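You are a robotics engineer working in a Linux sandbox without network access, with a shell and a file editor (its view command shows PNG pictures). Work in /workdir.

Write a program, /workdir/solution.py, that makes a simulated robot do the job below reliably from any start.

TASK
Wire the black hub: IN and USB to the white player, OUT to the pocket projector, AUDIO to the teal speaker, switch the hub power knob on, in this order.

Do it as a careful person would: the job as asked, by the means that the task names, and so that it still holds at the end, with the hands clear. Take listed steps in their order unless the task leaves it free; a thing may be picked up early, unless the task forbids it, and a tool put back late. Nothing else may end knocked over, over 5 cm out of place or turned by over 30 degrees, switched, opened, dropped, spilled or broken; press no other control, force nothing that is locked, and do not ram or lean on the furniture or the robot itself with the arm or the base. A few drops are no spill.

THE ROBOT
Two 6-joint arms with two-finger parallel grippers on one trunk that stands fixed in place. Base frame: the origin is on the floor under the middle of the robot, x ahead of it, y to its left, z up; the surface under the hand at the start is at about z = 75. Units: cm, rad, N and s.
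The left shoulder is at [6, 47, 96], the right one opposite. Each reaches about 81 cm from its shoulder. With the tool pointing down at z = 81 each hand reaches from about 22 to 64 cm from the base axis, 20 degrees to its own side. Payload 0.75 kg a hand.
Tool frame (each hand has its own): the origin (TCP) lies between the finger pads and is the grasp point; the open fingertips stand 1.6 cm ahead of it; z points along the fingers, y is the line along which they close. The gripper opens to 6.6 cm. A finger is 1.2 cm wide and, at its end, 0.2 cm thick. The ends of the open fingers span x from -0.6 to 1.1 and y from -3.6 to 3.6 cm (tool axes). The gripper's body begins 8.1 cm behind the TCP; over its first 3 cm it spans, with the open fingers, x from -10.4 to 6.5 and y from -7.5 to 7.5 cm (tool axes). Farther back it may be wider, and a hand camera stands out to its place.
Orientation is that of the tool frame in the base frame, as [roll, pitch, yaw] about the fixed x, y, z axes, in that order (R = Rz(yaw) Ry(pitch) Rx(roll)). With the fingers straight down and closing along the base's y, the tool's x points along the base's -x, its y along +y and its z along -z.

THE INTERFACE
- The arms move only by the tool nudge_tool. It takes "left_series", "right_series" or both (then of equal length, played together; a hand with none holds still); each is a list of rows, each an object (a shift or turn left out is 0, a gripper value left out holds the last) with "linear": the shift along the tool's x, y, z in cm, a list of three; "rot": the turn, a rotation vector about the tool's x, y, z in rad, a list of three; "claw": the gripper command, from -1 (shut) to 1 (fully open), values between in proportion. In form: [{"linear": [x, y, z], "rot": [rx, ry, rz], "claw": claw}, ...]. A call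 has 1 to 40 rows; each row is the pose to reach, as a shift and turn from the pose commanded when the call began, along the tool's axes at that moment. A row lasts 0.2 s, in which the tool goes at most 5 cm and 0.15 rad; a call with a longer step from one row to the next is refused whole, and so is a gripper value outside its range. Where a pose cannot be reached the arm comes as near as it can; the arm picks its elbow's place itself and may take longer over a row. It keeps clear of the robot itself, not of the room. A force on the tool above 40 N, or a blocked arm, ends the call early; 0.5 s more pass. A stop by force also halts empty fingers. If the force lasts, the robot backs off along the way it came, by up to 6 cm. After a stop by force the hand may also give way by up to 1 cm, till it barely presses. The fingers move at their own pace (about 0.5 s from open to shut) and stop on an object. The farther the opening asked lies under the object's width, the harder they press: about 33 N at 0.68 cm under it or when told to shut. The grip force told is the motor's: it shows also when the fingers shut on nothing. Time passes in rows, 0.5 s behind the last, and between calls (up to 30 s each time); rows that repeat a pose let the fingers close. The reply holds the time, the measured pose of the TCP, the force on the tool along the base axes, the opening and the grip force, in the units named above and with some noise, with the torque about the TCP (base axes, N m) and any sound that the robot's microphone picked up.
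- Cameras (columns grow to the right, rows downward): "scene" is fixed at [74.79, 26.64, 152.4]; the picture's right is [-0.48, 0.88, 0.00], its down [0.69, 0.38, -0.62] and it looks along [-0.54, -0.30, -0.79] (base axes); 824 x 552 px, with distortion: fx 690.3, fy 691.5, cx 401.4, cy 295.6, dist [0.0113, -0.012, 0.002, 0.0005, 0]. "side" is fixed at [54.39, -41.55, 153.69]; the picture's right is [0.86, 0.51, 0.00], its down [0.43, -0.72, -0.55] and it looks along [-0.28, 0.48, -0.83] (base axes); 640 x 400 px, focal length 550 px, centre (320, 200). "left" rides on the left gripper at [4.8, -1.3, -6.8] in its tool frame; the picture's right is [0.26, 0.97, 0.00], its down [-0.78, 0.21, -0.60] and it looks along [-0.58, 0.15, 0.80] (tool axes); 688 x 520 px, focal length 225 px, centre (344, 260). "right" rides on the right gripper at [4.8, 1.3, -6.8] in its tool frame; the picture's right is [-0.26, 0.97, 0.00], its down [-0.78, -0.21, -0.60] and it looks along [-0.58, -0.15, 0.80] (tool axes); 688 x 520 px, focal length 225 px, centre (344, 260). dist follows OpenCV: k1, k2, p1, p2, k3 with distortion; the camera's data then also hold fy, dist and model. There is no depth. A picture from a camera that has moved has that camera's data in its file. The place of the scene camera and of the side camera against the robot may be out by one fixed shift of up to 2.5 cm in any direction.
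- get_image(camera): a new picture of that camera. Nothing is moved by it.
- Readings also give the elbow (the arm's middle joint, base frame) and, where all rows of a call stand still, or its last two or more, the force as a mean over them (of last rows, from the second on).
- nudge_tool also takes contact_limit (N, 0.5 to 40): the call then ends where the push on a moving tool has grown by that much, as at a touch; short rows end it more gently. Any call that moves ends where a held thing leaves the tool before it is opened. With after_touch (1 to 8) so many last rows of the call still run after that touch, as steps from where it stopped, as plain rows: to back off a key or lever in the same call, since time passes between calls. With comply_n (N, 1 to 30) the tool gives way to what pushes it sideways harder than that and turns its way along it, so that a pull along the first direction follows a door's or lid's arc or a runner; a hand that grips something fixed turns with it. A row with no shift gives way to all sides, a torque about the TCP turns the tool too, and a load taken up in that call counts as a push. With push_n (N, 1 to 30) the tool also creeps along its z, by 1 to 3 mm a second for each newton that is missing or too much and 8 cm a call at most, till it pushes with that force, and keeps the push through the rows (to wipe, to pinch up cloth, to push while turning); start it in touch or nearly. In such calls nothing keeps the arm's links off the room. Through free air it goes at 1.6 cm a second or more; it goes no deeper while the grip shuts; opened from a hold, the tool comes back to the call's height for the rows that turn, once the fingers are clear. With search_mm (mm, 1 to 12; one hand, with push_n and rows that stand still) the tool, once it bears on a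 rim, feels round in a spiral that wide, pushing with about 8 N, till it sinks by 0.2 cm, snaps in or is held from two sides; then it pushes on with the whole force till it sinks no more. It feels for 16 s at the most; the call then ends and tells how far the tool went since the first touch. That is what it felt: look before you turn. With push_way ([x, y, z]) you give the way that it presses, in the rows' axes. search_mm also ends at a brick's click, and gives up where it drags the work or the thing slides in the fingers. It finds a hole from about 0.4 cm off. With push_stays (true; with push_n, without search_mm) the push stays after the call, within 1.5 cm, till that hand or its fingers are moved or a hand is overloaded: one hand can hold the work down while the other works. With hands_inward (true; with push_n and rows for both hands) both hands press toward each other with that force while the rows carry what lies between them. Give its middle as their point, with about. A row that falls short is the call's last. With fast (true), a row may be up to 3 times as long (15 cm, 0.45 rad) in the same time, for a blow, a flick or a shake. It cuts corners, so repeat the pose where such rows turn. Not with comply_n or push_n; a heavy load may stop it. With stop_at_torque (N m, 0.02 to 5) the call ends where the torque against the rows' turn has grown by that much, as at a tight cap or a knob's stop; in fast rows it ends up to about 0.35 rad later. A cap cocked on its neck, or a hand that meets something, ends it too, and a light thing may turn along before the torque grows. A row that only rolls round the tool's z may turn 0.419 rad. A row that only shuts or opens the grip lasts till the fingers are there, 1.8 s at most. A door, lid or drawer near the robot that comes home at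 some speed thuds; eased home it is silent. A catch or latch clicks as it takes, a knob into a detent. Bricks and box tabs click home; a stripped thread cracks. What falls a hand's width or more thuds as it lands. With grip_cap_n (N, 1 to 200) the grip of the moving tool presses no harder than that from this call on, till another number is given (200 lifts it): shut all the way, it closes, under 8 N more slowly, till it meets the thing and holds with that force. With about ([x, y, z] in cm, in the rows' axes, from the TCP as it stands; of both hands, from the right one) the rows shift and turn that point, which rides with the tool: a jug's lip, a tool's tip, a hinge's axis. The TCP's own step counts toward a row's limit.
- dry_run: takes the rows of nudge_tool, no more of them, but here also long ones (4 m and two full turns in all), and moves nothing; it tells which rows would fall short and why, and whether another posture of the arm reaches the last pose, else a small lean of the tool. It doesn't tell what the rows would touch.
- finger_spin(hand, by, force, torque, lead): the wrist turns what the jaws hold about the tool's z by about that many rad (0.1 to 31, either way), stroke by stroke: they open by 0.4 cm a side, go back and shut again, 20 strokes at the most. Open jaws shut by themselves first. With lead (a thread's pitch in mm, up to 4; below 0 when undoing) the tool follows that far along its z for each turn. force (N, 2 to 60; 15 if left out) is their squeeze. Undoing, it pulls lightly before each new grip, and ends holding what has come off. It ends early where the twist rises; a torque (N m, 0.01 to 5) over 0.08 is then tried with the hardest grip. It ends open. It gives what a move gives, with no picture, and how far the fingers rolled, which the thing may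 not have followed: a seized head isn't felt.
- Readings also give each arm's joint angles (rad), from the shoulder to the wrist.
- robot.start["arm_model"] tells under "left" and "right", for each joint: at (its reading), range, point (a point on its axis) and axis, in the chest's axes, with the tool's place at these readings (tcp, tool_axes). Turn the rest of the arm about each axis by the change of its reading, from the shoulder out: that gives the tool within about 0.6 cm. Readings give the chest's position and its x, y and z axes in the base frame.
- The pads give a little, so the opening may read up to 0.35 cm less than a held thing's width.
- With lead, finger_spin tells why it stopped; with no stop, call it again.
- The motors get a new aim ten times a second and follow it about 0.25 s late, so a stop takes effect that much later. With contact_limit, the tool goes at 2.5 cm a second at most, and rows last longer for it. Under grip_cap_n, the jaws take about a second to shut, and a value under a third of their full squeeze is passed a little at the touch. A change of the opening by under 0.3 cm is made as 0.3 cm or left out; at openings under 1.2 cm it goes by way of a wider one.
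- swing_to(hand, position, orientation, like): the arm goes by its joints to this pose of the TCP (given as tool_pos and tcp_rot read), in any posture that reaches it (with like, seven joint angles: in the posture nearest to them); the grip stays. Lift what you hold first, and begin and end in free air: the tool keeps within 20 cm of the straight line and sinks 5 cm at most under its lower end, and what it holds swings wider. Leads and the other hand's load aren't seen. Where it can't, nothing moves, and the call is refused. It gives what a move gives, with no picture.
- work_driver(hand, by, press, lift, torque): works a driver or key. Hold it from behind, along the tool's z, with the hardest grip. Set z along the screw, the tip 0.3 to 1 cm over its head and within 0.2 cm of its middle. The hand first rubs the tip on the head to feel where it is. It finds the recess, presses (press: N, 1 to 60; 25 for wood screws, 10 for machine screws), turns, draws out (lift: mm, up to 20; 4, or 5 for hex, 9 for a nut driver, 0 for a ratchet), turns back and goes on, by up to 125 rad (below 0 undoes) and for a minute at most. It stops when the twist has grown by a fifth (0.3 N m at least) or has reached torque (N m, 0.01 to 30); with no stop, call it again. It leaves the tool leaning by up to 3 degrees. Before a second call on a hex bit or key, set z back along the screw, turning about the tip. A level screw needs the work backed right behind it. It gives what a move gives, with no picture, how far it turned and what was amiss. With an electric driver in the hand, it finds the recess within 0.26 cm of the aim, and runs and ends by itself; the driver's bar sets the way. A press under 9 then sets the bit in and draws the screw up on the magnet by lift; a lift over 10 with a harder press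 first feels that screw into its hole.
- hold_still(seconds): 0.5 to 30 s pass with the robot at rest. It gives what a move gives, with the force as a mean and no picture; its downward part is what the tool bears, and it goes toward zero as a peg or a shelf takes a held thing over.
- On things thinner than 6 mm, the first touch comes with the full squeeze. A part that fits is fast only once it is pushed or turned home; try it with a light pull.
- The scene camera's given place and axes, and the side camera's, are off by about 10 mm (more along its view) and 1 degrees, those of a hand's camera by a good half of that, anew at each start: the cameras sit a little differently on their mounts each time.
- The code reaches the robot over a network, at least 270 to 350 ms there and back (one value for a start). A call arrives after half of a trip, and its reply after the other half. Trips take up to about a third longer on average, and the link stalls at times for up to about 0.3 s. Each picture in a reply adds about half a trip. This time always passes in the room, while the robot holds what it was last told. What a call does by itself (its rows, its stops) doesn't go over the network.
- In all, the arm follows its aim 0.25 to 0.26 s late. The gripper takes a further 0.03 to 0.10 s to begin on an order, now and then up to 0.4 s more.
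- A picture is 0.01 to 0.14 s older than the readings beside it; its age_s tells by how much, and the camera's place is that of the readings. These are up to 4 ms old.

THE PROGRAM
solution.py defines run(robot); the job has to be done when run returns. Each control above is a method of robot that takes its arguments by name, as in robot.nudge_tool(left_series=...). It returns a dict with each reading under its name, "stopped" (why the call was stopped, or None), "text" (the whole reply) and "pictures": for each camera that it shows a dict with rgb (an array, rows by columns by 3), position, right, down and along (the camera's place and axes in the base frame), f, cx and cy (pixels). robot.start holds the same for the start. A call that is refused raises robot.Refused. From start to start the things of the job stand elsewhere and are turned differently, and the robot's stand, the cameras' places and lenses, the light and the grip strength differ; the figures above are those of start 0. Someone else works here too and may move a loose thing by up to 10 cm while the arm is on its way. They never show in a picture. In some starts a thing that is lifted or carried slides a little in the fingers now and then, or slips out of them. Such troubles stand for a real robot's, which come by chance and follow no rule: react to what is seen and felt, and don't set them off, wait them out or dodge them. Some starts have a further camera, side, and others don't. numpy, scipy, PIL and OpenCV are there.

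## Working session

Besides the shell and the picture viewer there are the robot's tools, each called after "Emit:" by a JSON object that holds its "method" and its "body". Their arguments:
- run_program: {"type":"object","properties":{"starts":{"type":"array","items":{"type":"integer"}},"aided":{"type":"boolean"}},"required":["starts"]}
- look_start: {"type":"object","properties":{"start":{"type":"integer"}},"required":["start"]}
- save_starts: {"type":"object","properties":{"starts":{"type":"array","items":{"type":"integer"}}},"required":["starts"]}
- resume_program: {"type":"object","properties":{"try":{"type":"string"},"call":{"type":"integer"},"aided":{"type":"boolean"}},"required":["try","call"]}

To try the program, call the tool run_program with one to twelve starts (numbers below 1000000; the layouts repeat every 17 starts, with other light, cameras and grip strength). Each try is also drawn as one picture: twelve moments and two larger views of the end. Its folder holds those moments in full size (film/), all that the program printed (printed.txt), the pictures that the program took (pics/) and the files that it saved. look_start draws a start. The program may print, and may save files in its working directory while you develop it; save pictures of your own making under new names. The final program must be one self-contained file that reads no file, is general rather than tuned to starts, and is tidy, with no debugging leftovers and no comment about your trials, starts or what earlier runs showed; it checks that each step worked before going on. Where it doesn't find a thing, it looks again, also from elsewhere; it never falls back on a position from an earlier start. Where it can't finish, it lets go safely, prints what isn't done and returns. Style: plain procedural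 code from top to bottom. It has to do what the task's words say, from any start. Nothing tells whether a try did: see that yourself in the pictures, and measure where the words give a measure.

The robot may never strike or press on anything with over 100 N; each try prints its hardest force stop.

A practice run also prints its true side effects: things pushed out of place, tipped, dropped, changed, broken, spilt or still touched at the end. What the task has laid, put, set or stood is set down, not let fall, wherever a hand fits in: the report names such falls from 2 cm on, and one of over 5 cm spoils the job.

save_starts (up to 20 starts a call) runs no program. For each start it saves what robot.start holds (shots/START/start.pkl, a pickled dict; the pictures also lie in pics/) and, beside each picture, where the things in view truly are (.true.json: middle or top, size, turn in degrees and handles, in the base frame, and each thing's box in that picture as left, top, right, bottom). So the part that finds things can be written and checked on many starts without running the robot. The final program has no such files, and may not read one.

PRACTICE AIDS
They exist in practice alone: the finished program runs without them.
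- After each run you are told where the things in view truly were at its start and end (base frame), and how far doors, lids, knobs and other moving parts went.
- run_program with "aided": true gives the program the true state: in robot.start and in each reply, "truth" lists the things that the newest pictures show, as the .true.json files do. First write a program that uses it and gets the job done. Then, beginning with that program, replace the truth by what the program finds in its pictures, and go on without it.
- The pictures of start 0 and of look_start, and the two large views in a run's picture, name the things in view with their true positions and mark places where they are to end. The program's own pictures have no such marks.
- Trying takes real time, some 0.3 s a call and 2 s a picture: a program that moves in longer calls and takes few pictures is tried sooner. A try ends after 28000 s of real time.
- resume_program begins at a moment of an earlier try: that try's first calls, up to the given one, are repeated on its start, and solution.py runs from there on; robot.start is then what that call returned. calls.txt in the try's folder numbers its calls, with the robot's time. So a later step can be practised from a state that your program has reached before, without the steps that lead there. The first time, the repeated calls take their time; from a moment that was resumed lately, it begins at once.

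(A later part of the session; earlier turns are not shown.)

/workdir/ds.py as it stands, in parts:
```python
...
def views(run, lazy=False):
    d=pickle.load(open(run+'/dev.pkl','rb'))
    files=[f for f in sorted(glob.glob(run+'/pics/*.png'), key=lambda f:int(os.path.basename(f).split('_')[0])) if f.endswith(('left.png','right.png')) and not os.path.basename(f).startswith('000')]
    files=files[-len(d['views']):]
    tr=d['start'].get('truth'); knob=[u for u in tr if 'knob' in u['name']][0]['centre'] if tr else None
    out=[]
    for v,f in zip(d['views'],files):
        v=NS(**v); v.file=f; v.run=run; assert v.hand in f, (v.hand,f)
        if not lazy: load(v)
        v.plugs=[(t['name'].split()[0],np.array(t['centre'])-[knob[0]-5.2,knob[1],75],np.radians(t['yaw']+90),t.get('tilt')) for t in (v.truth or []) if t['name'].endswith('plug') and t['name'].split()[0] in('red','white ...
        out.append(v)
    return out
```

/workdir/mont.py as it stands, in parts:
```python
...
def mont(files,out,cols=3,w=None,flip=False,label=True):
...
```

Emit:
{"method": "run_program", "body": {"starts": [340,341,342,343,344,345,346,347,348,349,350,351], "aided": false}}

```text
start 340: the program ran to its end; ended at 744 s after 474 calls; force stops 0; side effects: none; picture: runs/035_start340/film.png
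truly, at the start (base frame, cm): red video lead middle [35.3, 9.6, 75.3]; red video plug middle [42.0, 20.7, 75.6], turned -22.0 degrees; red video plug middle [38.1, 22.3, 75.6], turned -22.0 degrees; white power lead middle [25.7, 12.5, 75.2]; white power plug middle [32.2, 23.8, 75.5], turned -21.0 degrees; white power plug middle [28.2, 25.3, 75.5], turned -21.0 degrees; blue video lead middle [40.1, -4.0, 75.3]; blue video plug middle [43.2, -16.7, 75.6], turned -176.0 degrees; blue video plug middle [39.0, -17.0, 75.6], turned -176.0 degrees; green audio lead middle [26.8, -8.6, 75.3]; green audio plug middle [33.5, -20.1, 75.6], turned -159.0 degrees; green audio plug middle [29.6, -21.6, 75.6], turned -159.0 degrees; hub power knob middle [52.0, 4.0, 82.0], turned to 0.0 degrees (shut 0.0, open 90.0); video lead plug middle [62.0, -7.0, 75.5], turned 0.0 degrees
truly, at the end (base frame, cm): red video lead middle [33.8, 14.0, 78.1]; red video plug middle [45.0, 20.3, 79.6], turned -90.0 degrees; red video plug middle [45.0, 6.5, 79.6], turned -91.0 degrees; white power lead middle [33.7, 17.3, 77.6]; white power plug middle [45.0, 25.7, 79.6], turned -90.0 degrees; white power plug middle [45.0, 11.5, 79.6], turned -89.0 degrees; blue video lead middle [34.4, -6.2, 77.5]; blue video plug middle [45.0, -13.3, 79.6], turned -94.0 degrees; blue video plug middle [45.0, 1.5, 79.6], turned -90.0 degrees; green audio lead middle [35.6, -13.7, 77.5]; green audio plug middle [45.2, -26.5, 79.6], turned -91.0 degrees; green audio plug middle [45.3, -3.5, 79.6], turned -90.0 degrees; hub power knob middle [52.0, 4.0, 82.0], turned to 90.0 degrees (shut 0.0, open 90.0); purple swab tube middle [32.5, 57.5, 78.7], turned -90.0 degrees; blue spray bottle middle [29.5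, 63.0, 79.1], turned -90.0 degrees; yellow cloth middle [45.9, 65.7, 76.6], its own corners [[45.9, 75.2, 75.1], [40.9, 67.6, 75.1], [41.4, 59.1, 76.1], [53.3, 69.7, 75.3]], 32% lying open
truly, parts that move: hub power knob turns from 0 (shut) to 90 (open) degrees: 0 at the start, 0 to 90 on the way, 90 at the end

start 341: the program ran to its end; ended at 684 s after 423 calls; force stops 0; side effects: none; picture: runs/035_start341/film.png
truly, at the start (base frame, cm): red video lead middle [42.2, 3.2, 75.3]; red video plug middle [40.5, 16.3, 75.6], turned 27.0 degrees; red video plug middle [36.8, 14.4, 75.6], turned 27.0 degrees; white power lead middle [33.5, 17.7, 75.3]; white power plug middle [38.0, 30.2, 75.5], turned -1.0 degrees; white power plug middle [33.8, 30.3, 75.5], turned -1.0 degrees; blue video lead middle [39.7, -9.4, 75.3]; blue video plug middle [42.4, -22.3, 75.6], turned 165.0 degrees; blue video plug middle [38.4, -21.3, 75.6], turned 165.0 degrees; green audio lead middle [27.7, -10.6, 75.3]; green audio plug middle [32.8, -22.8, 75.6], turned -167.0 degrees; green audio plug middle [28.7, -23.8, 75.6], turned -167.0 degrees; hub power knob middle [52.0, 4.0, 82.0], turned to 0.0 degrees (shut 0.0, open 90.0); video lead plug middle [62.0, -7.0, 75.5], turned 0.0 degrees; bit stand middle [67.5, 10.0, 75.8], turned -90.0 degrees; tin lid middle [68.5, 4.5, 77.0], turned -90.0 degrees
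truly, at the end (base frame, cm): red video lead middle [32.9, 13.9, 77.2]; red video plug middle [45.0, 6.5, 79.6], turned -90.0 degrees; red video plug middle [45.0, 20.3, 79.6], turned -89.0 degrees; white power lead middle [33.0, 19.6, 77.3]; white power plug middle [45.0, 11.5, 79.6], turned -90.0 degrees; white power plug middle [45.0, 25.7, 79.6], turned -90.0 degrees; blue video lead middle [34.6, -6.2, 77.4]; blue video plug middle [45.0, -13.5, 79.6], turned -90.0 degrees; blue video plug middle [45.0, 1.5, 79.5], turned -89.0 degrees; green audio lead middle [35.6, -13.7, 77.4]; green audio plug middle [45.3, -26.5, 79.6], turned -90.0 degrees; green audio plug middle [45.3, -3.5, 79.6], turned -90.0 degrees; hub power knob middle [52.0, 4.0, 82.0], turned to 90.0 degrees (shut 0.0, open 90.0); purple swab tube middle [32.5, 57.5, 78.7], turned -90.0 degrees; yellow cloth middle [45.9, 65.7, 76.6], its own corners [[45.9, 75.2, 75.1], [40.9, 67.6, 75.1], [41.4, 59.1, 76.1], [53.3, 69.7, 75.3]], 32% lying open
truly, parts that move: hub power knob turns from 0 (shut) to 90 (open) degrees: 0 at the start, 0 to 90 on the way, 90 at the end

start 342: the program ran to its end; ended at 764 s after 481 calls; force stops 0; side effects: none; picture: runs/035_start342/film.png
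truly, at the start (base frame, cm): red video lead middle [42.6, 2.8, 75.3]; red video plug middle [47.0, 14.9, 75.6], turned -10.0 degrees; red video plug middle [43.0, 15.9, 75.6], turned -11.0 degrees; white power lead middle [38.6, 14.9, 75.3]; white power plug middle [47.4, 24.7, 75.5], turned -27.0 degrees; white power plug middle [43.6, 26.6, 75.5], turned -27.0 degrees; blue video lead middle [43.9, -22.8, 75.4]; blue video plug middle [47.1, -35.3, 75.6], turned -173.0 degrees; blue video plug middle [43.0, -35.8, 75.6], turned -173.0 degrees; green audio lead middle [45.2, -11.4, 76.0]; green audio plug middle [38.3, -22.5, 75.6], turned -29.0 degrees; green audio plug middle [35.0, -18.7, 75.6], turned -65.0 degrees; hub power knob middle [57.0, -1.0, 82.0], turned to 0.0 degrees (shut 0.0, open 90.0)
truly, at the end (base frame, cm): red video lead middle [38.8, 8.3, 77.5]; red video plug middle [50.0, 15.3, 79.6], turned -90.0 degrees; red video plug middle [50.0, 1.5, 79.6], turned -91.0 degrees; white power lead middle [38.8, 13.9, 77.6]; white power plug middle [50.0, 20.7, 79.6], turned -90.0 degrees; white power plug middle [50.0, 6.5, 79.6], turned -90.0 degrees; blue video lead middle [40.9, -14.1, 77.4]; blue video plug middle [50.0, -18.5, 79.6], turned -90.0 degrees; blue video plug middle [50.0, -3.6, 79.6], turned -88.0 degrees; green audio lead middle [39.5, -18.2, 78.2]; green audio plug middle [50.3, -31.5, 79.6], turned 89.0 degrees; green audio plug middle [50.3, -8.5, 79.6], turned 90.0 degrees; hub power knob middle [57.0, -1.0, 82.0], turned to 90.0 degrees (shut 0.0, open 90.0); purple swab tube middle [37.5, 52.5, 78.7], turned -90.0 degrees; yellow cloth middle [50.9, 60.7, 76.6], its own corners [[50.9, 70.2, 75.1], [45.9, 62.6, 75.1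], [46.4, 54.1, 76.1], [58.3, 64.7, 75.3]], 32% lying open
truly, parts that move: hub power knob turns from 0 (shut) to 90 (open) degrees: 0 at the start, 0 to 90 on the way, 90 at the end

start 343: the program ran to its end; ended at 764 s after 447 calls; force stops 0; side effects: none; picture: runs/035_start343/film.png
truly, at the start (base frame, cm): red video lead middle [47.1, 10.2, 75.3]; red video plug middle [47.2, 23.2, 75.6], turned 9.0 degrees; red video plug middle [43.1, 22.5, 75.6], turned 9.0 degrees; white power lead middle [31.8, -0.2, 75.3]; white power plug middle [37.1, 11.7, 75.5], turned -15.0 degrees; white power plug middle [33.0, 12.8, 75.5], turned -15.0 degrees; blue video lead middle [43.3, -20.3, 75.4]; blue video plug middle [46.8, -32.7, 75.6], turned -174.0 degrees; blue video plug middle [42.7, -33.3, 75.6], turned -174.0 degrees; green audio lead middle [40.7, -17.6, 75.6]; green audio plug middle [38.0, -30.8, 75.6], turned 164.0 degrees; green audio plug middle [33.6, -28.4, 75.6], turned 159.0 degrees; hub power knob middle [57.0, -1.0, 82.0], turned to 0.0 degrees (shut 0.0, open 90.0)
truly, at the end (base frame, cm): red video lead middle [38.9, 8.3, 77.5]; red video plug middle [50.0, 15.3, 79.6], turned -89.0 degrees; red video plug middle [50.0, 1.5, 79.6], turned -90.0 degrees; white power lead middle [38.8, 13.6, 77.6]; white power plug middle [50.0, 20.7, 79.6], turned -90.0 degrees; white power plug middle [50.0, 6.5, 79.6], turned -90.0 degrees; blue video lead middle [40.9, -13.4, 77.1]; blue video plug middle [50.0, -18.5, 79.6], turned -90.0 degrees; blue video plug middle [50.0, -3.5, 79.6], turned -89.0 degrees; green audio lead middle [39.7, -18.5, 78.6]; green audio plug middle [50.3, -8.5, 79.6], turned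 -90.0 degrees; green audio plug middle [50.2, -31.5, 79.6], turned 91.0 degrees; hub power knob middle [57.0, -1.0, 82.0], turned to 90.0 degrees (shut 0.0, open 90.0)
truly, parts that move: hub power knob turns from 0 (shut) to 90 (open) degrees: 0 at the start, 0 to 90 on the way, 90 at the end; focus ring turns from 0 (shut) to 120 (open) degrees: 20 at the start, 20 to 20 on the way, 20 at the end; top desk pedestal drawer slides from 0 (shut) to 455 (open) mm: 0 at the start, 0 to 0 on the way, 0 at the end

start 344: the program ran to its end; ended at 697 s after 433 calls; force stops 0; side effects: none; picture: runs/035_start344/film.png
truly, at the start (base frame, cm): red video lead middle [46.5, 5.3, 75.3]; red video plug middle [47.7, 18.2, 75.6], turned 4.0 degrees; red video plug middle [43.5, 17.9, 75.6], turned 4.0 degrees; white power lead middle [39.1, 13.4, 75.3]; white power plug middle [37.9, 26.4, 75.5], turned 15.0 degrees; white power plug middle [33.8, 25.3, 75.5], turned 15.0 degrees; blue video lead middle [45.7, -19.1, 75.3]; blue video plug middle [47.7, -31.9, 75.6], turned 179.0 degrees; blue video plug middle [43.5, -31.9, 75.6], turned 179.0 degrees; green audio lead middle [32.6, -14.0, 75.3]; green audio plug middle [36.2, -26.7, 75.6], turned -174.0 degrees; green audio plug middle [32.0, -27.2, 75.6], turned -174.0 degrees; hub power knob middle [57.0, -1.0, 82.0], turned to 0.0 degrees (shut 0.0, open 90.0)
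truly, at the end (base frame, cm): red video lead middle [37.8, 8.2, 77.3]; red video plug middle [50.0, 1.5, 79.6], turned -91.0 degrees; red video plug middle [50.0, 15.3, 79.6], turned -89.0 degrees; white power lead middle [38.3, 13.3, 77.3]; white power plug middle [50.0, 6.5, 79.6], turned -91.0 degrees; white power plug middle [50.0, 20.7, 79.7], turned -89.0 degrees; blue video lead middle [39.4, -11.7, 77.5]; blue video plug middle [50.0, -18.5, 79.6], turned -90.0 degrees; blue video plug middle [50.0, -3.5, 79.6], turned -89.0 degrees; green audio lead middle [40.6, -18.7, 77.4]; green audio plug middle [50.3, -31.5, 79.6], turned -91.0 degrees; green audio plug middle [50.3, -8.5, 79.6], turned -90.0 degrees; hub power knob middle [57.0, -1.0, 82.0], turned to 90.0 degrees (shut 0.0, open 90.0); purple swab tube middle [37.5, 52.5, 78.7], turned -90.0 degrees; yellow cloth middle [50.9, 60.7, 76.6], its own corners [[50.9, 70.2, 75.1], [45.9, 62.6, 75.1], [46.4, 54.1, 76.1], [58.3, 64.7, 75.3]], 32% lying open
truly, parts that move: hub power knob turns from 0 (shut) to 90 (open) degrees: 0 at the start, 0 to 90 on the way, 90 at the end; focus ring turns from 0 (shut) to 120 (open) degrees: 20 at the start, 20 to 20 on the way, 20 at the end

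start 345: the program ran to its end; ended at 760 s after 488 calls; force stops 0; side effects: none; picture: runs/035_start345/film.png
truly, at the start (base frame, cm): red video lead middle [41.6, 6.4, 78.4]; red video plug middle [41.3, 16.4, 75.6], turned 16.0 degrees; red video plug middle [37.2, 15.3, 75.6], turned 16.0 degrees; white power lead middle [30.2, 18.7, 75.3]; white power plug middle [36.2, 30.2, 75.5], turned -18.0 degrees; white power plug middle [32.2, 31.5, 75.5], turned -18.0 degrees; blue video lead middle [38.6, -16.2, 75.3]; blue video plug middle [41.3, -28.4, 75.6], turned 180.0 degrees; blue video plug middle [37.2, -29.6, 75.6], turned -178.0 degrees; green audio lead middle [37.2, -6.7, 75.4]; green audio plug middle [38.4, -19.9, 75.6], turned 180.0 degrees; green audio plug middle [34.7, -19.6, 75.6], turned 179.0 degrees; hub power knob middle [52.0, 4.0, 82.0], turned to 0.0 degrees (shut 0.0, open 90.0); bit stand middle [67.5, 10.0, 75.8], turned -90.0 degrees
truly, at the end (base frame, cm): red video lead middle [35.2, 13.8, 79.3]; red video plug middle [45.0, 6.5, 79.6], turned -90.0 degrees; red video plug middle [45.0, 20.3, 79.6], turned -89.0 degrees; white power lead middle [33.8, 18.6, 77.6]; white power plug middle [45.0, 25.7, 79.7], turned -90.0 degrees; white power plug middle [45.0, 11.5, 79.6], turned -90.0 degrees; blue video lead middle [35.3, -7.5, 77.6]; blue video plug middle [45.0, -13.5, 79.6], turned -91.0 degrees; blue video plug middle [45.0, 1.4, 79.6], turned -88.0 degrees; green audio lead middle [35.9, -14.1, 78.0]; green audio plug middle [45.3, -26.5, 79.6], turned -91.0 degrees; green audio plug middle [45.3, -3.5, 79.6], turned -89.0 degrees; hub power knob middle [52.0, 4.0, 82.0], turned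 to 90.0 degrees (shut 0.0, open 90.0); purple swab tube middle [32.5, 57.5, 78.7], turned -90.0 degrees; blue spray bottle middle [29.5, 63.0, 79.1], turned -90.0 degrees; green lens brush middle [32.5, 68.2, 79.4], turned -90.0 degrees
truly, parts that move: hub power knob turns from 0 (shut) to 90 (open) degrees: 0 at the start, 0 to 90 on the way, 90 at the end

start 346: the program ran to its end; ended at 761 s after 446 calls; force stops 0; side effects: none; picture: runs/035_start346/film.png
truly, at the start (base frame, cm): red video lead middle [36.4, 1.0, 75.4]; red video plug middle [42.9, 11.6, 75.6], turned -13.0 degrees; red video plug middle [37.7, 14.6, 75.6], turned -14.0 degrees; white power lead middle [38.2, 24.7, 75.3]; white power plug middle [45.1, 35.9, 75.5], turned -18.0 degrees; white power plug middle [41.1, 37.2, 75.5], turned -18.0 degrees; blue video lead middle [38.8, -4.8, 75.4]; blue video plug middle [40.4, -17.6, 75.6], turned 177.0 degrees; blue video plug middle [36.5, -17.6, 75.6], turned 180.0 degrees; green audio lead middle [30.7, -17.9, 75.3]; green audio plug middle [36.6, -29.7, 75.6], turned -163.0 degrees; green audio plug middle [32.6, -31.0, 75.6], turned -163.0 degrees; hub power knob middle [52.0, 4.0, 82.0], turned to 0.0 degrees (shut 0.0, open 90.0); bit stand middle [67.5, 10.0, 75.8], turned -90.0 degrees
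truly, at the end (base frame, cm): red video lead middle [35.4, 10.5, 77.6]; red video plug middle [45.0, 20.3, 79.6], turned -89.0 degrees; red video plug middle [45.0, 6.5, 79.6], turned -91.0 degrees; white power lead middle [34.1, 18.1, 77.5]; white power plug middle [45.1, 25.7, 79.6], turned -90.0 degrees; white power plug middle [45.0, 11.5, 79.6], turned -90.0 degrees; blue video lead middle [36.5, -1.7, 77.8]; blue video plug middle [45.0, -13.5, 79.6], turned -90.0 degrees; blue video plug middle [45.0, 1.5, 79.6], turned -89.0 degrees; green audio lead middle [33.8, -15.0, 77.4]; green audio plug middle [45.3, -3.5, 79.6], turned -89.0 degrees; green audio plug middle [45.3, -26.5, 79.5], turned -91.0 degrees; hub power knob middle [52.0, 4.0, 82.0], turned to 90.0 degrees (shut 0.0, open 90.0); purple swab tube middle [32.5, 57.5, 78.7], turned -90.0 degrees; blue spray bottle middle [29.5, 63.0, 79.1], turned -90.0 degrees; green lens brush middle [32.5, 68.2, 79.4], turned -90.0 degrees
truly, parts that move: hub power knob turns from 0 (shut) to 90 (open) degrees: 0 at the start, 0 to 90 on the way, 90 at the end; focus ring turns from 0 (shut) to 120 (open) degrees: 20 at the start, 20 to 20 on the way, 20 at the end

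start 347: the program ran to its end; ended at 747 s after 453 calls; force stops 0; side effects: none; picture: runs/035_start347/film.png
truly, at the start (base frame, cm): red video lead middle [35.0, 1.6, 75.3]; red video plug middle [41.7, 12.7, 75.6], turned -22.0 degrees; red video plug middle [37.8, 14.3, 75.6], turned -22.0 degrees; white power lead middle [26.7, 15.7, 75.3]; white power plug middle [32.6, 27.2, 75.5], turned -18.0 degrees; white power plug middle [28.6, 28.5, 75.5], turned -18.0 degrees; blue video lead middle [41.8, -8.0, 75.3]; blue video plug middle [42.4, -21.1, 75.6], turned 169.0 degrees; blue video plug middle [38.3, -20.3, 75.6], turned 169.0 degrees; green audio lead middle [38.5, -16.1, 75.5]; green audio plug middle [35.0, -28.5, 75.6], turned 157.0 degrees; green audio plug middle [31.1, -26.8, 75.6], turned 157.0 degrees; hub power knob middle [52.0, 4.0, 82.0], turned to 0.0 degrees (shut 0.0, open 90.0); bit stand middle [67.5, 10.0, 75.8], turned -90.0 degrees
truly, at the end (base frame, cm): red video lead middle [33.8, 14.0, 78.1]; red video plug middle [45.0, 20.3, 79.6], turned -90.0 degrees; red video plug middle [45.0, 6.6, 79.6], turned -91.0 degrees; white power lead middle [33.7, 17.3, 77.6]; white power plug middle [45.0, 25.7, 79.6], turned -90.0 degrees; white power plug middle [45.0, 11.5, 79.6], turned -90.0 degrees; blue video lead middle [35.0, -6.3, 77.5]; blue video plug middle [45.0, -13.5, 79.6], turned -91.0 degrees; blue video plug middle [45.0, 1.4, 79.6], turned -89.0 degrees; green audio lead middle [36.4, -12.7, 78.0]; green audio plug middle [45.3, -26.5, 79.6], turned -90.0 degrees; green audio plug middle [45.3, -3.5, 79.6], turned -90.0 degrees; hub power knob middle [52.0, 4.0, 82.0], turned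 to 90.0 degrees (shut 0.0, open 90.0)
truly, parts that move: hub power knob turns from 0 (shut) to 90 (open) degrees: 0 at the start, 0 to 90 on the way, 90 at the end; focus ring turns from 0 (shut) to 120 (open) degrees: 20 at the start, 20 to 20 on the way, 20 at the end; top desk pedestal drawer slides from 0 (shut) to 455 (open) mm: 0 at the start, 0 to 0 on the way, 0 at the end

start 348: the program ran to its end; ended at 746 s after 437 calls; force stops 0; side effects: none; picture: runs/035_start348/film.png
truly, at the start (base frame, cm): red video lead middle [40.6, 17.0, 75.3]; red video plug middle [42.7, 29.8, 75.6], turned 0.0 degrees; red video plug middle [38.5, 29.8, 75.6], turned 0.0 degrees; white power lead middle [33.0, 15.6, 75.3]; white power plug middle [33.6, 28.6, 75.5], turned 7.0 degrees; white power plug middle [29.4, 28.1, 75.5], turned 7.0 degrees; blue video lead middle [41.3, -4.2, 75.3]; blue video plug middle [40.9, -17.2, 75.6], turned 169.0 degrees; blue video plug middle [36.8, -16.4, 75.6], turned 169.0 degrees; green audio lead middle [32.6, -16.4, 75.3]; green audio plug middle [37.1, -29.0, 75.6], turned -174.0 degrees; green audio plug middle [32.9, -29.4, 75.6], turned -174.0 degrees; hub power knob middle [52.0, 4.0, 82.0], turned to 0.0 degrees (shut 0.0, open 90.0)
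truly, at the end (base frame, cm): red video lead middle [39.4, 8.9, 77.5]; red video plug middle [45.0, 20.3, 79.6], turned -90.0 degrees; red video plug middle [45.0, 6.5, 79.6], turned -90.0 degrees; white power lead middle [32.8, 18.6, 77.4]; white power plug middle [45.0, 11.5, 79.5], turned -90.0 degrees; white power plug middle [45.0, 25.7, 79.6], turned -90.0 degrees; blue video lead middle [38.7, -1.5, 77.8]; blue video plug middle [45.0, -13.5, 79.6], turned -90.0 degrees; blue video plug middle [45.0, 1.5, 79.6], turned -89.0 degrees; green audio lead middle [35.8, -14.9, 77.6]; green audio plug middle [45.3, -26.5, 79.6], turned -90.0 degrees; green audio plug middle [45.3, -3.5, 79.6], turned -90.0 degrees; hub power knob middle [52.0, 4.0, 82.0], turned to 90.0 degrees (shut 0.0, open 90.0); purple swab tube middle [32.5, 57.5, 78.7], turned -90.0 degrees; yellow cloth middle [45.9, 65.7, 76.6], its own corners [[45.9, 75.2, 75.1], [40.9, 67.6, 75.1], [41.4, 59.1, 76.1], [53.3, 69.7, 75.3]], 32% lying open
truly, parts that move: hub power knob turns from 0 (shut) to 90 (open) degrees: 0 at the start, 0 to 90 on the way, 90 at the end; focus ring turns from 0 (shut) to 120 (open) degrees: 20 at the start, 20 to 20 on the way, 20 at the end

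start 349: the program ran to its end; ended at 1085 s after 610 calls; force stops 0; side effects: none; picture: runs/035_start349/film.png
truly, at the start (base frame, cm): red video lead middle [38.3, 11.4, 75.4]; red video plug middle [42.0, 23.9, 75.6], turned -7.0 degrees; red video plug middle [37.8, 24.4, 75.6], turned -7.0 degrees; white power lead middle [43.5, 24.1, 77.8]; white power plug middle [41.3, 36.6, 75.5], turned 31.0 degrees; white power plug middle [37.7, 34.4, 75.5], turned 31.0 degrees; blue video lead middle [39.8, -2.3, 75.4]; blue video plug middle [40.8, -15.3, 75.6], turned 176.0 degrees; blue video plug middle [36.7, -14.9, 75.6], turned 174.0 degrees; green audio lead middle [29.6, 2.1, 75.3]; green audio plug middle [30.9, -11.1, 75.6], turned 177.0 degrees; green audio plug middle [26.7, -10.8, 75.6], turned 177.0 degrees; hub power knob middle [52.0, 9.0, 82.0], turned to 0.0 degrees (shut 0.0, open 90.0); video lead plug middle [62.0, -2.0, 75.5], turned 0.0 degrees
truly, at the end (base frame, cm): red video lead middle [35.3, 15.6, 77.5]; red video plug middle [45.0, 25.3, 79.6], turned -88.0 degrees; red video plug middle [45.0, 11.6, 79.6], turned -91.0 degrees; white power lead middle [35.5, 21.2, 77.7]; white power plug middle [45.0, 30.7, 79.6], turned -90.0 degrees; white power plug middle [45.0, 16.5, 79.6], turned -90.0 degrees; blue video lead middle [35.8, 2.6, 77.8]; blue video plug middle [45.0, -8.5, 79.6], turned -91.0 degrees; blue video plug middle [45.0, 6.5, 79.6], turned -89.0 degrees; green audio lead middle [32.2, -2.0, 76.3]; green audio plug middle [39.1, -14.6, 75.6], turned -141.0 degrees; green audio plug middle [45.3, 1.5, 79.6], turned -90.0 degrees; hub power knob middle [52.0, 9.0, 82.0], turned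 to 0.0 degrees (shut 0.0, open 90.0); purple swab tube middle [32.5, 62.5, 78.7], turned -90.0 degrees; blue spray bottle middle [29.5, 68.0, 79.1], turned -90.0 degrees
truly, parts that move: hub power knob turns from 0 (shut) to 90 (open) degrees: 0 at the start, 0 to 0 on the way, 0 at the end
player VIDEO: the plug has turned in the fingers
speaker AUDIO: the plug is not between the fingers
speaker AUDIO: the fingers closed to 0.00 cm
speaker AUDIO: the plug is not between the fingers
speaker AUDIO: the plug is not between the fingers
speaker AUDIO: the plug is not where it was
speaker AUDIO: the fingers closed to 0.00 cm
speaker AUDIO: the plug is not between the fingers
speaker AUDIO: the fingers closed to 0.00 cm
speaker AUDIO: the fingers closed to 0.00 cm
speaker AUDIO: the fingers closed to 0.00 cm
speaker AUDIO: the plug is not between the fingers
Stopped: no plug went into speaker AUDIO. Not done: speaker AUDIO, the power knob.

start 350: the program ran to its end; ended at 685 s after 420 calls; force stops 0; side effects: none; picture: runs/035_start350/film.png
truly, at the start (base frame, cm): red video lead middle [41.9, 10.8, 75.3]; red video plug middle [42.3, 23.8, 75.6], turned 8.0 degrees; red video plug middle [38.1, 23.2, 75.6], turned 8.0 degrees; white power lead middle [34.6, 19.5, 75.3]; white power plug middle [35.6, 32.6, 75.5], turned 9.0 degrees; white power plug middle [31.4, 31.9, 75.5], turned 9.0 degrees; blue video lead middle [39.7, -7.0, 75.3]; blue video plug middle [41.2, -20.1, 75.6], turned 166.0 degrees; blue video plug middle [37.1, -19.1, 75.6], turned 166.0 degrees; green audio lead middle [24.6, -9.8, 74.8]; green audio plug middle [31.7, -20.8, 75.6], turned -155.0 degrees; green audio plug middle [27.9, -22.6, 75.6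], turned -155.0 degrees; hub power knob middle [52.0, 4.0, 82.0], turned to 0.0 degrees (shut 0.0, open 90.0); video lead plug middle [62.0, -7.0, 75.5], turned 0.0 degrees
truly, at the end (base frame, cm): red video lead middle [33.1, 12.9, 77.4]; red video plug middle [45.0, 6.6, 79.6], turned -91.0 degrees; red video plug middle [45.0, 20.3, 79.6], turned -89.0 degrees; white power lead middle [34.1, 18.2, 77.6]; white power plug middle [45.0, 25.7, 79.6], turned -90.0 degrees; white power plug middle [45.0, 11.5, 79.6], turned -90.0 degrees; blue video lead middle [34.0, -5.6, 77.3]; blue video plug middle [45.0, -13.5, 79.6], turned -90.0 degrees; blue video plug middle [45.0, 1.4, 79.6], turned -89.0 degrees; green audio lead middle [35.8, -14.9, 77.7]; green audio plug middle [45.3, -26.5, 79.6], turned -90.0 degrees; green audio plug middle [45.3, -3.5, 79.6], turned -89.0 degrees; hub power knob middle [52.0, 4.0, 82.0], turned to 90.0 degrees (shut 0.0, open 90.0); purple swab tube middle [32.5, 57.5, 78.7], turned -90.0 degrees; blue spray bottle middle [29.5, 63.0, 79.1], turned -90.0 degrees; green lens brush middle [32.5, 68.2, 79.4], turned -90.0 degrees
truly, parts that move: hub power knob turns from 0 (shut) to 90 (open) degrees: 0 at the start, 0 to 90 on the way, 90 at the end

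start 351: the program ran to its end; ended at 1253 s after 762 calls; force stops 0; side effects: none; picture: runs/035_start351/film.png
truly, at the start (base frame, cm): red video lead middle [37.9, -2.1, 75.4]; red video plug middle [42.5, 9.7, 75.6], turned -9.0 degrees; red video plug middle [38.1, 11.2, 75.6], turned -10.0 degrees; white power lead middle [38.6, 17.2, 75.3]; white power plug middle [42.8, 29.5, 75.5], turned -10.0 degrees; white power plug middle [38.7, 30.2, 75.5], turned -10.0 degrees; blue video lead middle [39.5, -12.1, 75.4]; blue video plug middle [41.3, -25.0, 75.6], turned 176.0 degrees; blue video plug middle [36.9, -24.7, 75.6], turned 179.0 degrees; green audio lead middle [36.9, -21.9, 75.4]; green audio plug middle [36.8, -35.2, 75.6], turned 169.0 degrees; green audio plug middle [32.7, -34.3, 75.6], turned 171.0 degrees; hub power knob middle [52.0, -1.0, 82.0], turned to 0.0 degrees (shut 0.0, open 90.0); video lead plug middle [62.0, -12.1, 75.5], turned 0.0 degrees
truly, at the end (base frame, cm): red video lead middle [35.5, 5.1, 77.7]; red video plug middle [45.0, 15.2, 79.6], turned -88.0 degrees; red video plug middle [45.0, 1.5, 79.6], turned -91.0 degrees; white power lead middle [32.8, 13.5, 77.5]; white power plug middle [45.0, 6.5, 79.6], turned -90.0 degrees; white power plug middle [45.0, 20.7, 79.6], turned -90.0 degrees; blue video lead middle [35.9, -7.7, 77.4]; blue video plug middle [45.0, -18.4, 79.6], turned -93.0 degrees; blue video plug middle [45.0, -3.5, 79.5], turned -89.0 degrees; green audio lead middle [33.7, -4.3, 76.7]; green audio plug middle [45.1, -6.4, 80.2], turned -70.0 degrees; green audio plug middle [45.3, -8.5, 79.6], turned -90.0 degrees; hub power knob middle [52.0, -1.0, 82.0],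 turned to 0.0 degrees (shut 0.0, open 90.0); purple swab tube middle [32.5, 52.5, 78.7], turned -90.0 degrees; blue spray bottle middle [29.5, 58.0, 79.1], turned -90.0 degrees; yellow cloth middle [45.9, 60.7, 76.6], its own corners [[45.9, 70.2, 75.1], [40.9, 62.6, 75.1], [41.4, 54.1, 76.1], [53.4, 64.7, 75.3]], 32% lying open
truly, parts that move: hub power knob turns from 0 (shut) to 90 (open) degrees: 0 at the start, 0 to 0 on the way, 0 at the end; focus ring turns from 0 (shut) to 120 (open) degrees: 20 at the start, 20 to 20 on the way, 20 at the end
hub AUDIO: the plug did not go into hub AUDIO
hub AUDIO: the plug is not where it was
speaker AUDIO: no hand can take a plug where it lies
speaker AUDIO: no hand can take a plug where it lies
speaker AUDIO: no hand can take a plug where it lies
speaker AUDIO: no hand can take a plug where it lies
speaker AUDIO: no hand can take a plug where it lies
speaker AUDIO: no hand can take a plug where it lies
speaker AUDIO: no hand can take a plug where it lies
speaker AUDIO: no hand can take a plug where it lies
speaker AUDIO: no hand can take a plug where it lies
speaker AUDIO: no hand can take a plug where it lies
speaker AUDIO: no hand can take a plug where it lies
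speaker AUDIO: no hand can take a plug where it lies
Stopped: no plug went into speaker AUDIO. Not done: speaker AUDIO, the power knob.
```

View /workdir/runs/035_start349/film.png

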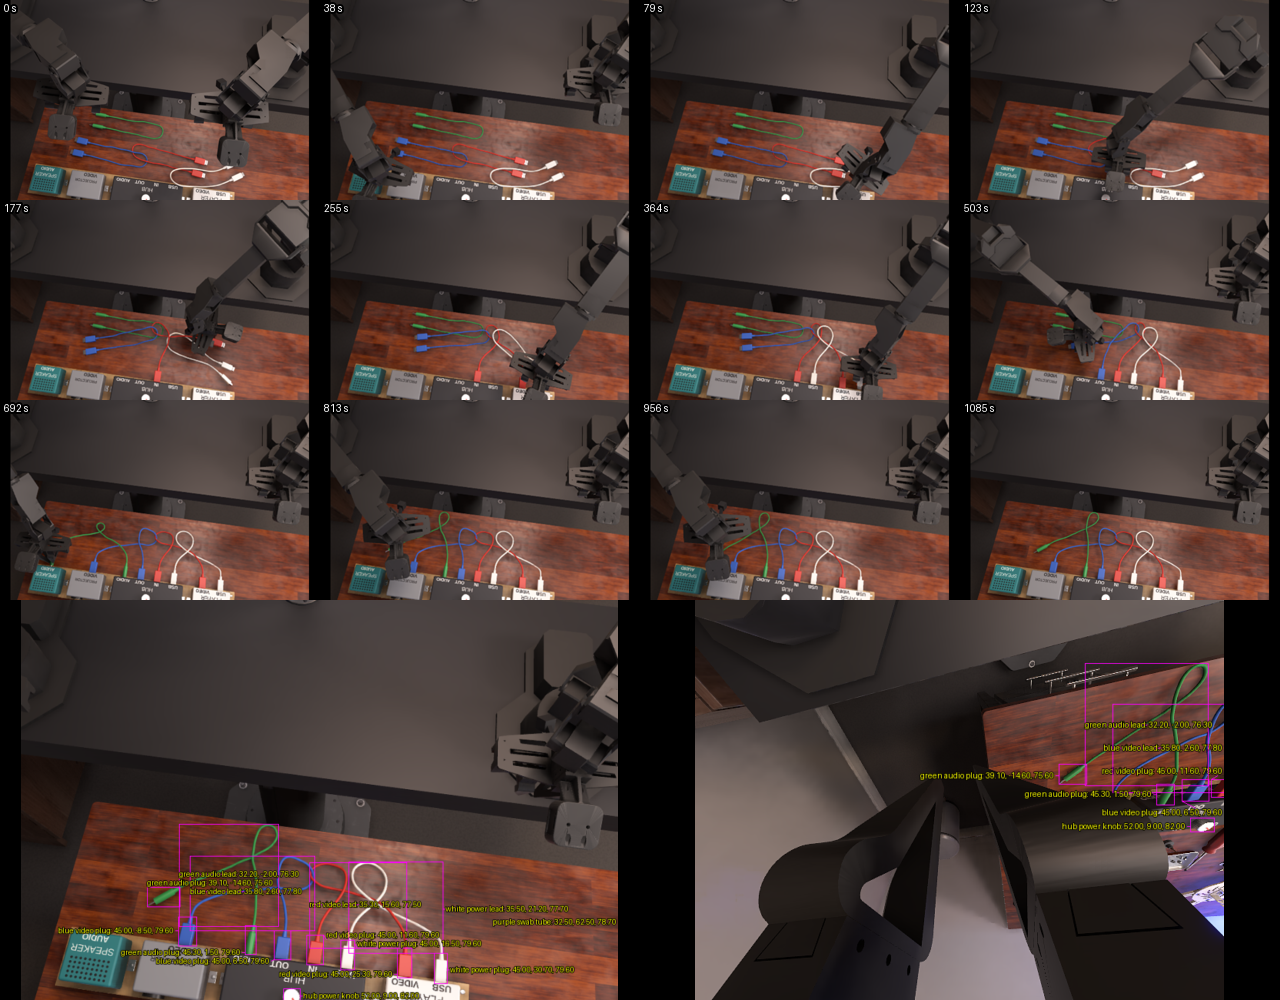

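```bash
cd /workdir && ls runs/035_start349 runs/035_start349/pics | head -30; ls runs/035_start349/pics | wc -l; cat pv.py; cat mk.sh; cat src/dev.py; cat nn.sh odd.sh; cat src/x8.py src/x9.py; head -c 1500 runs/035_start349/calls.txt
```

```text
runs/035_start349:
calls.txt
film
film.png
pics
printed.txt
solution.py

runs/035_start349/pics:
000_left.json
000_left.png
000_right.json
000_right.png
000_scene.json
000_scene.png
000_side.json
000_side.png
003_right.json
003_right.png
006_right.json
006_right.png
009_right.json
009_right.png
011_right.json
011_right.png
014_right.json
014_right.png
017_right.json
017_right.png
019_right.json
344
# pv.py run cols width n1 n2 ...  (views by call number; a-b ranges)
import sys
from ds import *
from mont import mont
run='runs/'+sys.argv[1]; vs=views(run,True); sel=[]
for a in sys.argv[4:]:
    lo,hi=(map(int,a.split('-')) if '-' in a else (int(a),int(a)))
    sel+=[v for v in vs if lo<=v.n<=hi]
ims=[]
for v in sel:
    im=cv2.imread(v.file)[40:400,130:560][::-1,::-1].copy() if not os.environ.get('FULL') else cv2.imread(v.file)[::-1,::-1].copy()
    cv2.putText(im,'%d %s'%(v.n,v.tag),(4,20),0,0.7,(0,255,255),2); ims.append(im)
mont(ims,'v/a.png',int(sys.argv[2]),int(sys.argv[3]) or None); print(len(ims))
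#!/bin/bash
cd /workdir/src; cat a_head.py b_arm.py c_board.py d_survey.py e_plugs.py f_job.py $X dev.py > ../solution.py
if [ -n "$1" ]; then echo "RESUME = '$(ls /workdir/runs/$1)'" >> ../solution.py; fi
if [ -n "$2" ]; then echo "UPTO = $2" >> ../solution.py; fi
python3 -m py_compile ../solution.py

# ---- development only
import pickle, traceback, time
DEV = SimpleNamespace(lines=[], views=[], calls=[], n=0, truth=None, t=0)
def fmt(a):
    if isinstance(a, (np.ndarray, list, tuple)):
        try: return '[' + ' '.join(('%.2f' % v).rstrip('0').rstrip('.') for v in np.ravel(a)) + ']'
        except Exception: return str(a)
    if isinstance(a, (float, np.floating)): return '%.2f' % a
    return str(a)
def note(*a):
    DEV.lines.append('%d %.0fs ' % (DEV.n, DEV.t) + ' '.join(fmt(x) for x in a))
def keep(view):
    d = {k: v for k, v in vars(view).items() if k not in ('shades', 'maps', 'leads', 'true')}
    d.update(n=DEV.n, tool=tool_pose(view.hand), truth=DEV.truth, fit=S.fit.copy(), tag=getattr(DEV, 'tag', ''),
             true=None if view.true is None else (view.true.p, view.true.R))
    DEV.views.append(d)
class Spy:
    def __init__(s, robot): s.r = robot; s.start = robot.start; s.Refused = robot.Refused; DEV.truth = robot.start.get('truth')
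    def __getattr__(s, name):
        def call(**kw):
            r = getattr(s.r, name)(**kw)
            DEV.n += 1; DEV.t = r.get('time_s', DEV.t)
            if r.get('truth'): DEV.truth = r['truth']
            DEV.calls.append((name, kw, {k: v for k, v in r.items() if k != 'pictures'}))
            if r.get('stopped'): note('STOPPED', r['stopped'])
            for l in r['text'].split('\n'):
                if not l.startswith(('left_', 'right_', 'chest', 'time_s', 'taken', 'left joints', 'right joints')): note('TEXT', l)
            return r
        return call
_run = run
def run(robot):
    t = time.process_time()
    if RESUME:
        g = globals(); _connect = connect; skip = []
        def _begin(r):
            restore(r, RESUME); S.labels = make_labels(); S.shapes = {c: plug_shape(c) for c in LEADS}; skip.extend(S.done)
        _use = use; todo = [2]
        def __use(h):
            if todo[0] > 0: todo[0] -= 1
            else: _use(h)
        g.update(begin=_begin, survey=lambda h: None, use=__use, connect=lambda c, s: skip.remove(s) if s in skip else _connect(c, s))
    try: _run(Spy(robot))
    except Exception:
        note(traceback.format_exc()); print(traceback.format_exc()[-600:])
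    finally:
        open('notes.txt', 'w').write('\n'.join(DEV.lines) + '\n')
        pickle.dump(dict(views=DEV.views, calls=DEV.calls, start={k: v for k, v in robot.start.items() if k != 'pictures'},
                         arm={h: vars(a) for h, a in S.arm.items()}, fit=S.fit), open('dev.pkl', 'wb'))
        print('cpu %.0f' % (time.process_time() - t), ' ' * getattr(DEV, 'pad', 0))

def mark(name, **extra):
    state = {k: v for k, v in vars(S).items() if k not in ('robot', 'reply', 'overview', 'labels', 'shapes')}
    if S.hold: return
    pickle.dump((state, extra, DEV.n), open('mark_%s_%d.pkl' % (name, DEV.n), 'wb'))
    note('MARK', name)
def restore(robot, path):
    state, extra, DEV.n = pickle.load(open(path, 'rb'))
    vars(S).update(state); S.robot = robot; S.reply = robot.start
    if UPTO:
        import os
        calls = pickle.load(open(os.path.dirname(path) + '/dev.pkl', 'rb'))['calls']
        for name, kw, r in calls[DEV.n:UPTO]:
            for h in HANDS:
                if h + '_series' in kw:
                    (p, R), row = S.arm[h].command, kw[h + '_series'][-1]
                    S.arm[h].command = p + R @ row['linear'], R @ turn(row['rot'])
            if name == 'nudge_tool': take_readings(r)
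        DEV.n = UPTO
    for a in S.arm.values():
        if not hasattr(a, 'limits'):
            a.limits = a.range.T + [[0.04], [-0.04]]; a.limits[:, 3], a.limits[0, 4] = (-2, 2), 0.2
    return SimpleNamespace(**extra)

def truth_note(colour, plug):
    if not DEV.truth: return
    if not hasattr(S, 'knob'): S.knob = [u for u in S.robot.start['truth'] if 'knob' in u['name']][0]['centre']
    c = plug.p + plug.R[:, 0] * (LEADS[colour].nose - 4.4) / 2
    ts = [(np.array(t['centre']) - [S.knob[0] - 5.0, S.knob[1], 75], t) for t in DEV.truth if t['name'].startswith(colour) and t['name'].endswith('plug')]
    if ts:
        t = min(ts, key=lambda t: norm(t[0] - c))
        DEV.lines[-1] += ' || est-true ' + fmt(c - t[0]) + ' yaw %d tilt %s' % (t[1]['yaw'] + 90, t[1].get('tilt'))
def brief(plug):
    return '(%s rpy %s %.2f%s)' % (fmt(plug.p), fmt(np.degrees(Rotation.from_matrix(plug.R).as_euler('xyz')).round()), plug.support, '' if getattr(plug, 'on_table', True) else ' RAISED')
RESUME = UPTO = None
#!/bin/bash
grep -E "PLAN|PUTDOWN|gripped|PINCH|MISS|RESULT|STOPPED|SHOVE|TROUBLE|Error|SLID|thud" runs/$1/notes.txt | cut -c1-${2:-150}
#!/bin/bash
# odd.sh RUNPREFIX: only the irregular events
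for d in runs/$1_start*; do echo "== ${d#runs/} $(tail -1 $d/notes.txt | cut -d' ' -f1-2) rim:$(grep -c 'NO 9 ' $d/notes.txt) searches:$(grep -c ' search ' $d/notes.txt) slid:$(grep -c SLID $d/notes.txt)"; grep -E "RELAY|RESULT.* NO ([1-3][0-9]|[36]) |MISS|PUTDOWN|STOPPED|SHOVE|PINCH|TROUBLE|Error|thud|out of reach" $d/notes.txt | sed -E 's/np.float64//g; s/\{.hand.*//' | cut -c1-${2:-120}; done

def switch_on(): pass
WIRING = WIRING[:2]

def switch_on(): pass
WIRING = WIRING[2:3]
1 2.8 s nudge_tool
2 4.8 s nudge_tool
3 5.1 s get_image
4 7.6 s nudge_tool
5 8.0 s get_image
6 10.3 s nudge_tool
7 10.7 s get_image
8 13.1 s nudge_tool
9 13.5 s get_image
10 17.1 s nudge_tool
11 17.5 s get_image
12 22.8 s nudge_tool
13 23.2 s get_image
14 27.0 s nudge_tool
15 27.5 s get_image
16 31.3 s nudge_tool
17 31.6 s get_image
18 34.2 s nudge_tool
19 34.6 s get_image
20 37.7 s nudge_tool
21 38.1 s get_image
22 42.3 s nudge_tool
23 45.8 s nudge_tool
24 46.2 s get_image
25 48.6 s nudge_tool
26 49.0 s get_image
27 52.4 s nudge_tool
28 52.8 s get_image
29 58.5 s nudge_tool
30 58.9 s get_image
31 62.6 s nudge_tool
32 63.0 s get_image
33 66.6 s nudge_tool
34 67.0 s get_image
35 69.5 s nudge_tool
36 69.9 s get_image
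37 72.8 s nudge_tool
38 73.2 s get_image
39 75.7 s nudge_tool
40 76.2 s get_image
41 79.2 s nudge_tool
42 79.5 s get_image
43 82.2 s nudge_tool
44 82.5 s get_image
45 90.8 s nudge_tool
46 91.2 s get_image
47 93.3 s nudge_tool
48 94.8 s nudge_tool
49 96.1 s nudge_tool
50 97.4 s nudge_tool
51 97.8 s get_image
52 99.3 s nudge_tool
53 99.7 s get_image
54 103.0 s nudge_tool
55 103.4 s get_image
56 107.8 s nudge_tool
57 108.2 s get_image
58 110.2 s nudge_tool
59 110.5 s get_image
60 112.2 s nudge_tool
61 113.5 s nudge_tool
62 114.8 s nudge_tool
63 116.1 s nudge_tool
64 117.4 s nudge_tool
65 118.7 s nudge_tool
66 120.1 s nudge_tool
67 121.4 s nudge_tool
68 122.9 s nudge_tool
69 124.4 s nudge_tool
70 125.9 s nudge_tool
71 127.4 s nudge_tool
72 129.1 s nudge_tool
73 130.6 s
```

```bash
cd /workdir && cat mont.py; ls runs/035_start349/pics/*.png | tail -62 | xargs -n1 basename | tr '\n' ' '; cat > pw.py <<'E'
# pw.py run cols width a-b : pictures of a clean run
import sys, glob, os, cv2
from mont import mont
run='runs/'+sys.argv[1]; ims=[]
for a in sys.argv[4:]:
    lo,hi=(map(int,a.split('-')) if '-' in a else (int(a),int(a)))
    for f in sorted(glob.glob(run+'/pics/*.png')):
        n=int(os.path.basename(f).split('_')[0])
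        if lo<=n<=hi and n:
            im=cv2.imread(f); im=(im if os.environ.get('FULL') else im[40:400,130:560])[::-1,::-1].copy()
            cv2.putText(im,str(n),(4,24),0,0.9,(0,255,255),2); ims.append(im)
mont(ims,'v/a.png',int(sys.argv[2]),int(sys.argv[3]) or None); print(len(ims))
E
python3 pw.py 035_start349 5 300 380-490
```

```text
import sys,cv2,numpy as np
def mont(files,out,cols=3,w=None,flip=False,label=True):
    ims=[]
    for f in files:
        i=cv2.imread(f) if isinstance(f,str) else f
        if flip: i=i[::-1,::-1].copy()
        if w: i=cv2.resize(i,(w,int(i.shape[0]*w/i.shape[1])),interpolation=cv2.INTER_AREA if w<i.shape[1] else cv2.INTER_CUBIC)
        if isinstance(f,str) and label: cv2.putText(i,f.split('/')[-1][:-4],(4,16),0,0.5,(0,255,255),1)
        ims.append(i)
    H=max(i.shape[0] for i in ims);W=max(i.shape[1] for i in ims)
    rows=(len(ims)+cols-1)//cols
    o=np.zeros((rows*H,cols*W,3),np.uint8)
    for k,i in enumerate(ims):
        o[k//cols*H:k//cols*H+i.shape[0],k%cols*W:k%cols*W+i.shape[1]]=i
    cv2.imwrite(out,o)
if __name__=='__main__':
    a=sys.argv[1:]; flip=False
    if a[0]=='-f': flip=True; a=a[1:]
    mont(a[3:],a[0],int(a[1]),int(a[2]) or None,flip)
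439_right.png 441_right.png 463_right.png 467_right.png 488_right.png 490_right.png 492_right.png 494_right.png 496_right.png 498_right.png 500_right.png 506_right.png 509_right.png 511_right.png 513_right.png 515_right.png 520_right.png 527_right.png 529_right.png 531_right.png 533_right.png 538_right.png 541_right.png 543_right.png 545_right.png 548_right.png 550_right.png 555_right.png 558_right.png 560_right.png 562_right.png 564_right.png 567_right.png 569_right.png 571_right.png 574_right.png 579_right.png 585_right.png 587_right.png 589_right.png 591_right.png 596_right.png 600_right.png 602_right.png 604_right.png 606_right.png 611_right.png 617_right.png 619_right.png 621_right.png 623_right.png 629_right.png 635_right.png 637_right.png 639_right.png 641_right.png 646_right.png 652_right.png 654_right.png 657_right.png 659_right.png 664_right.png 20
```

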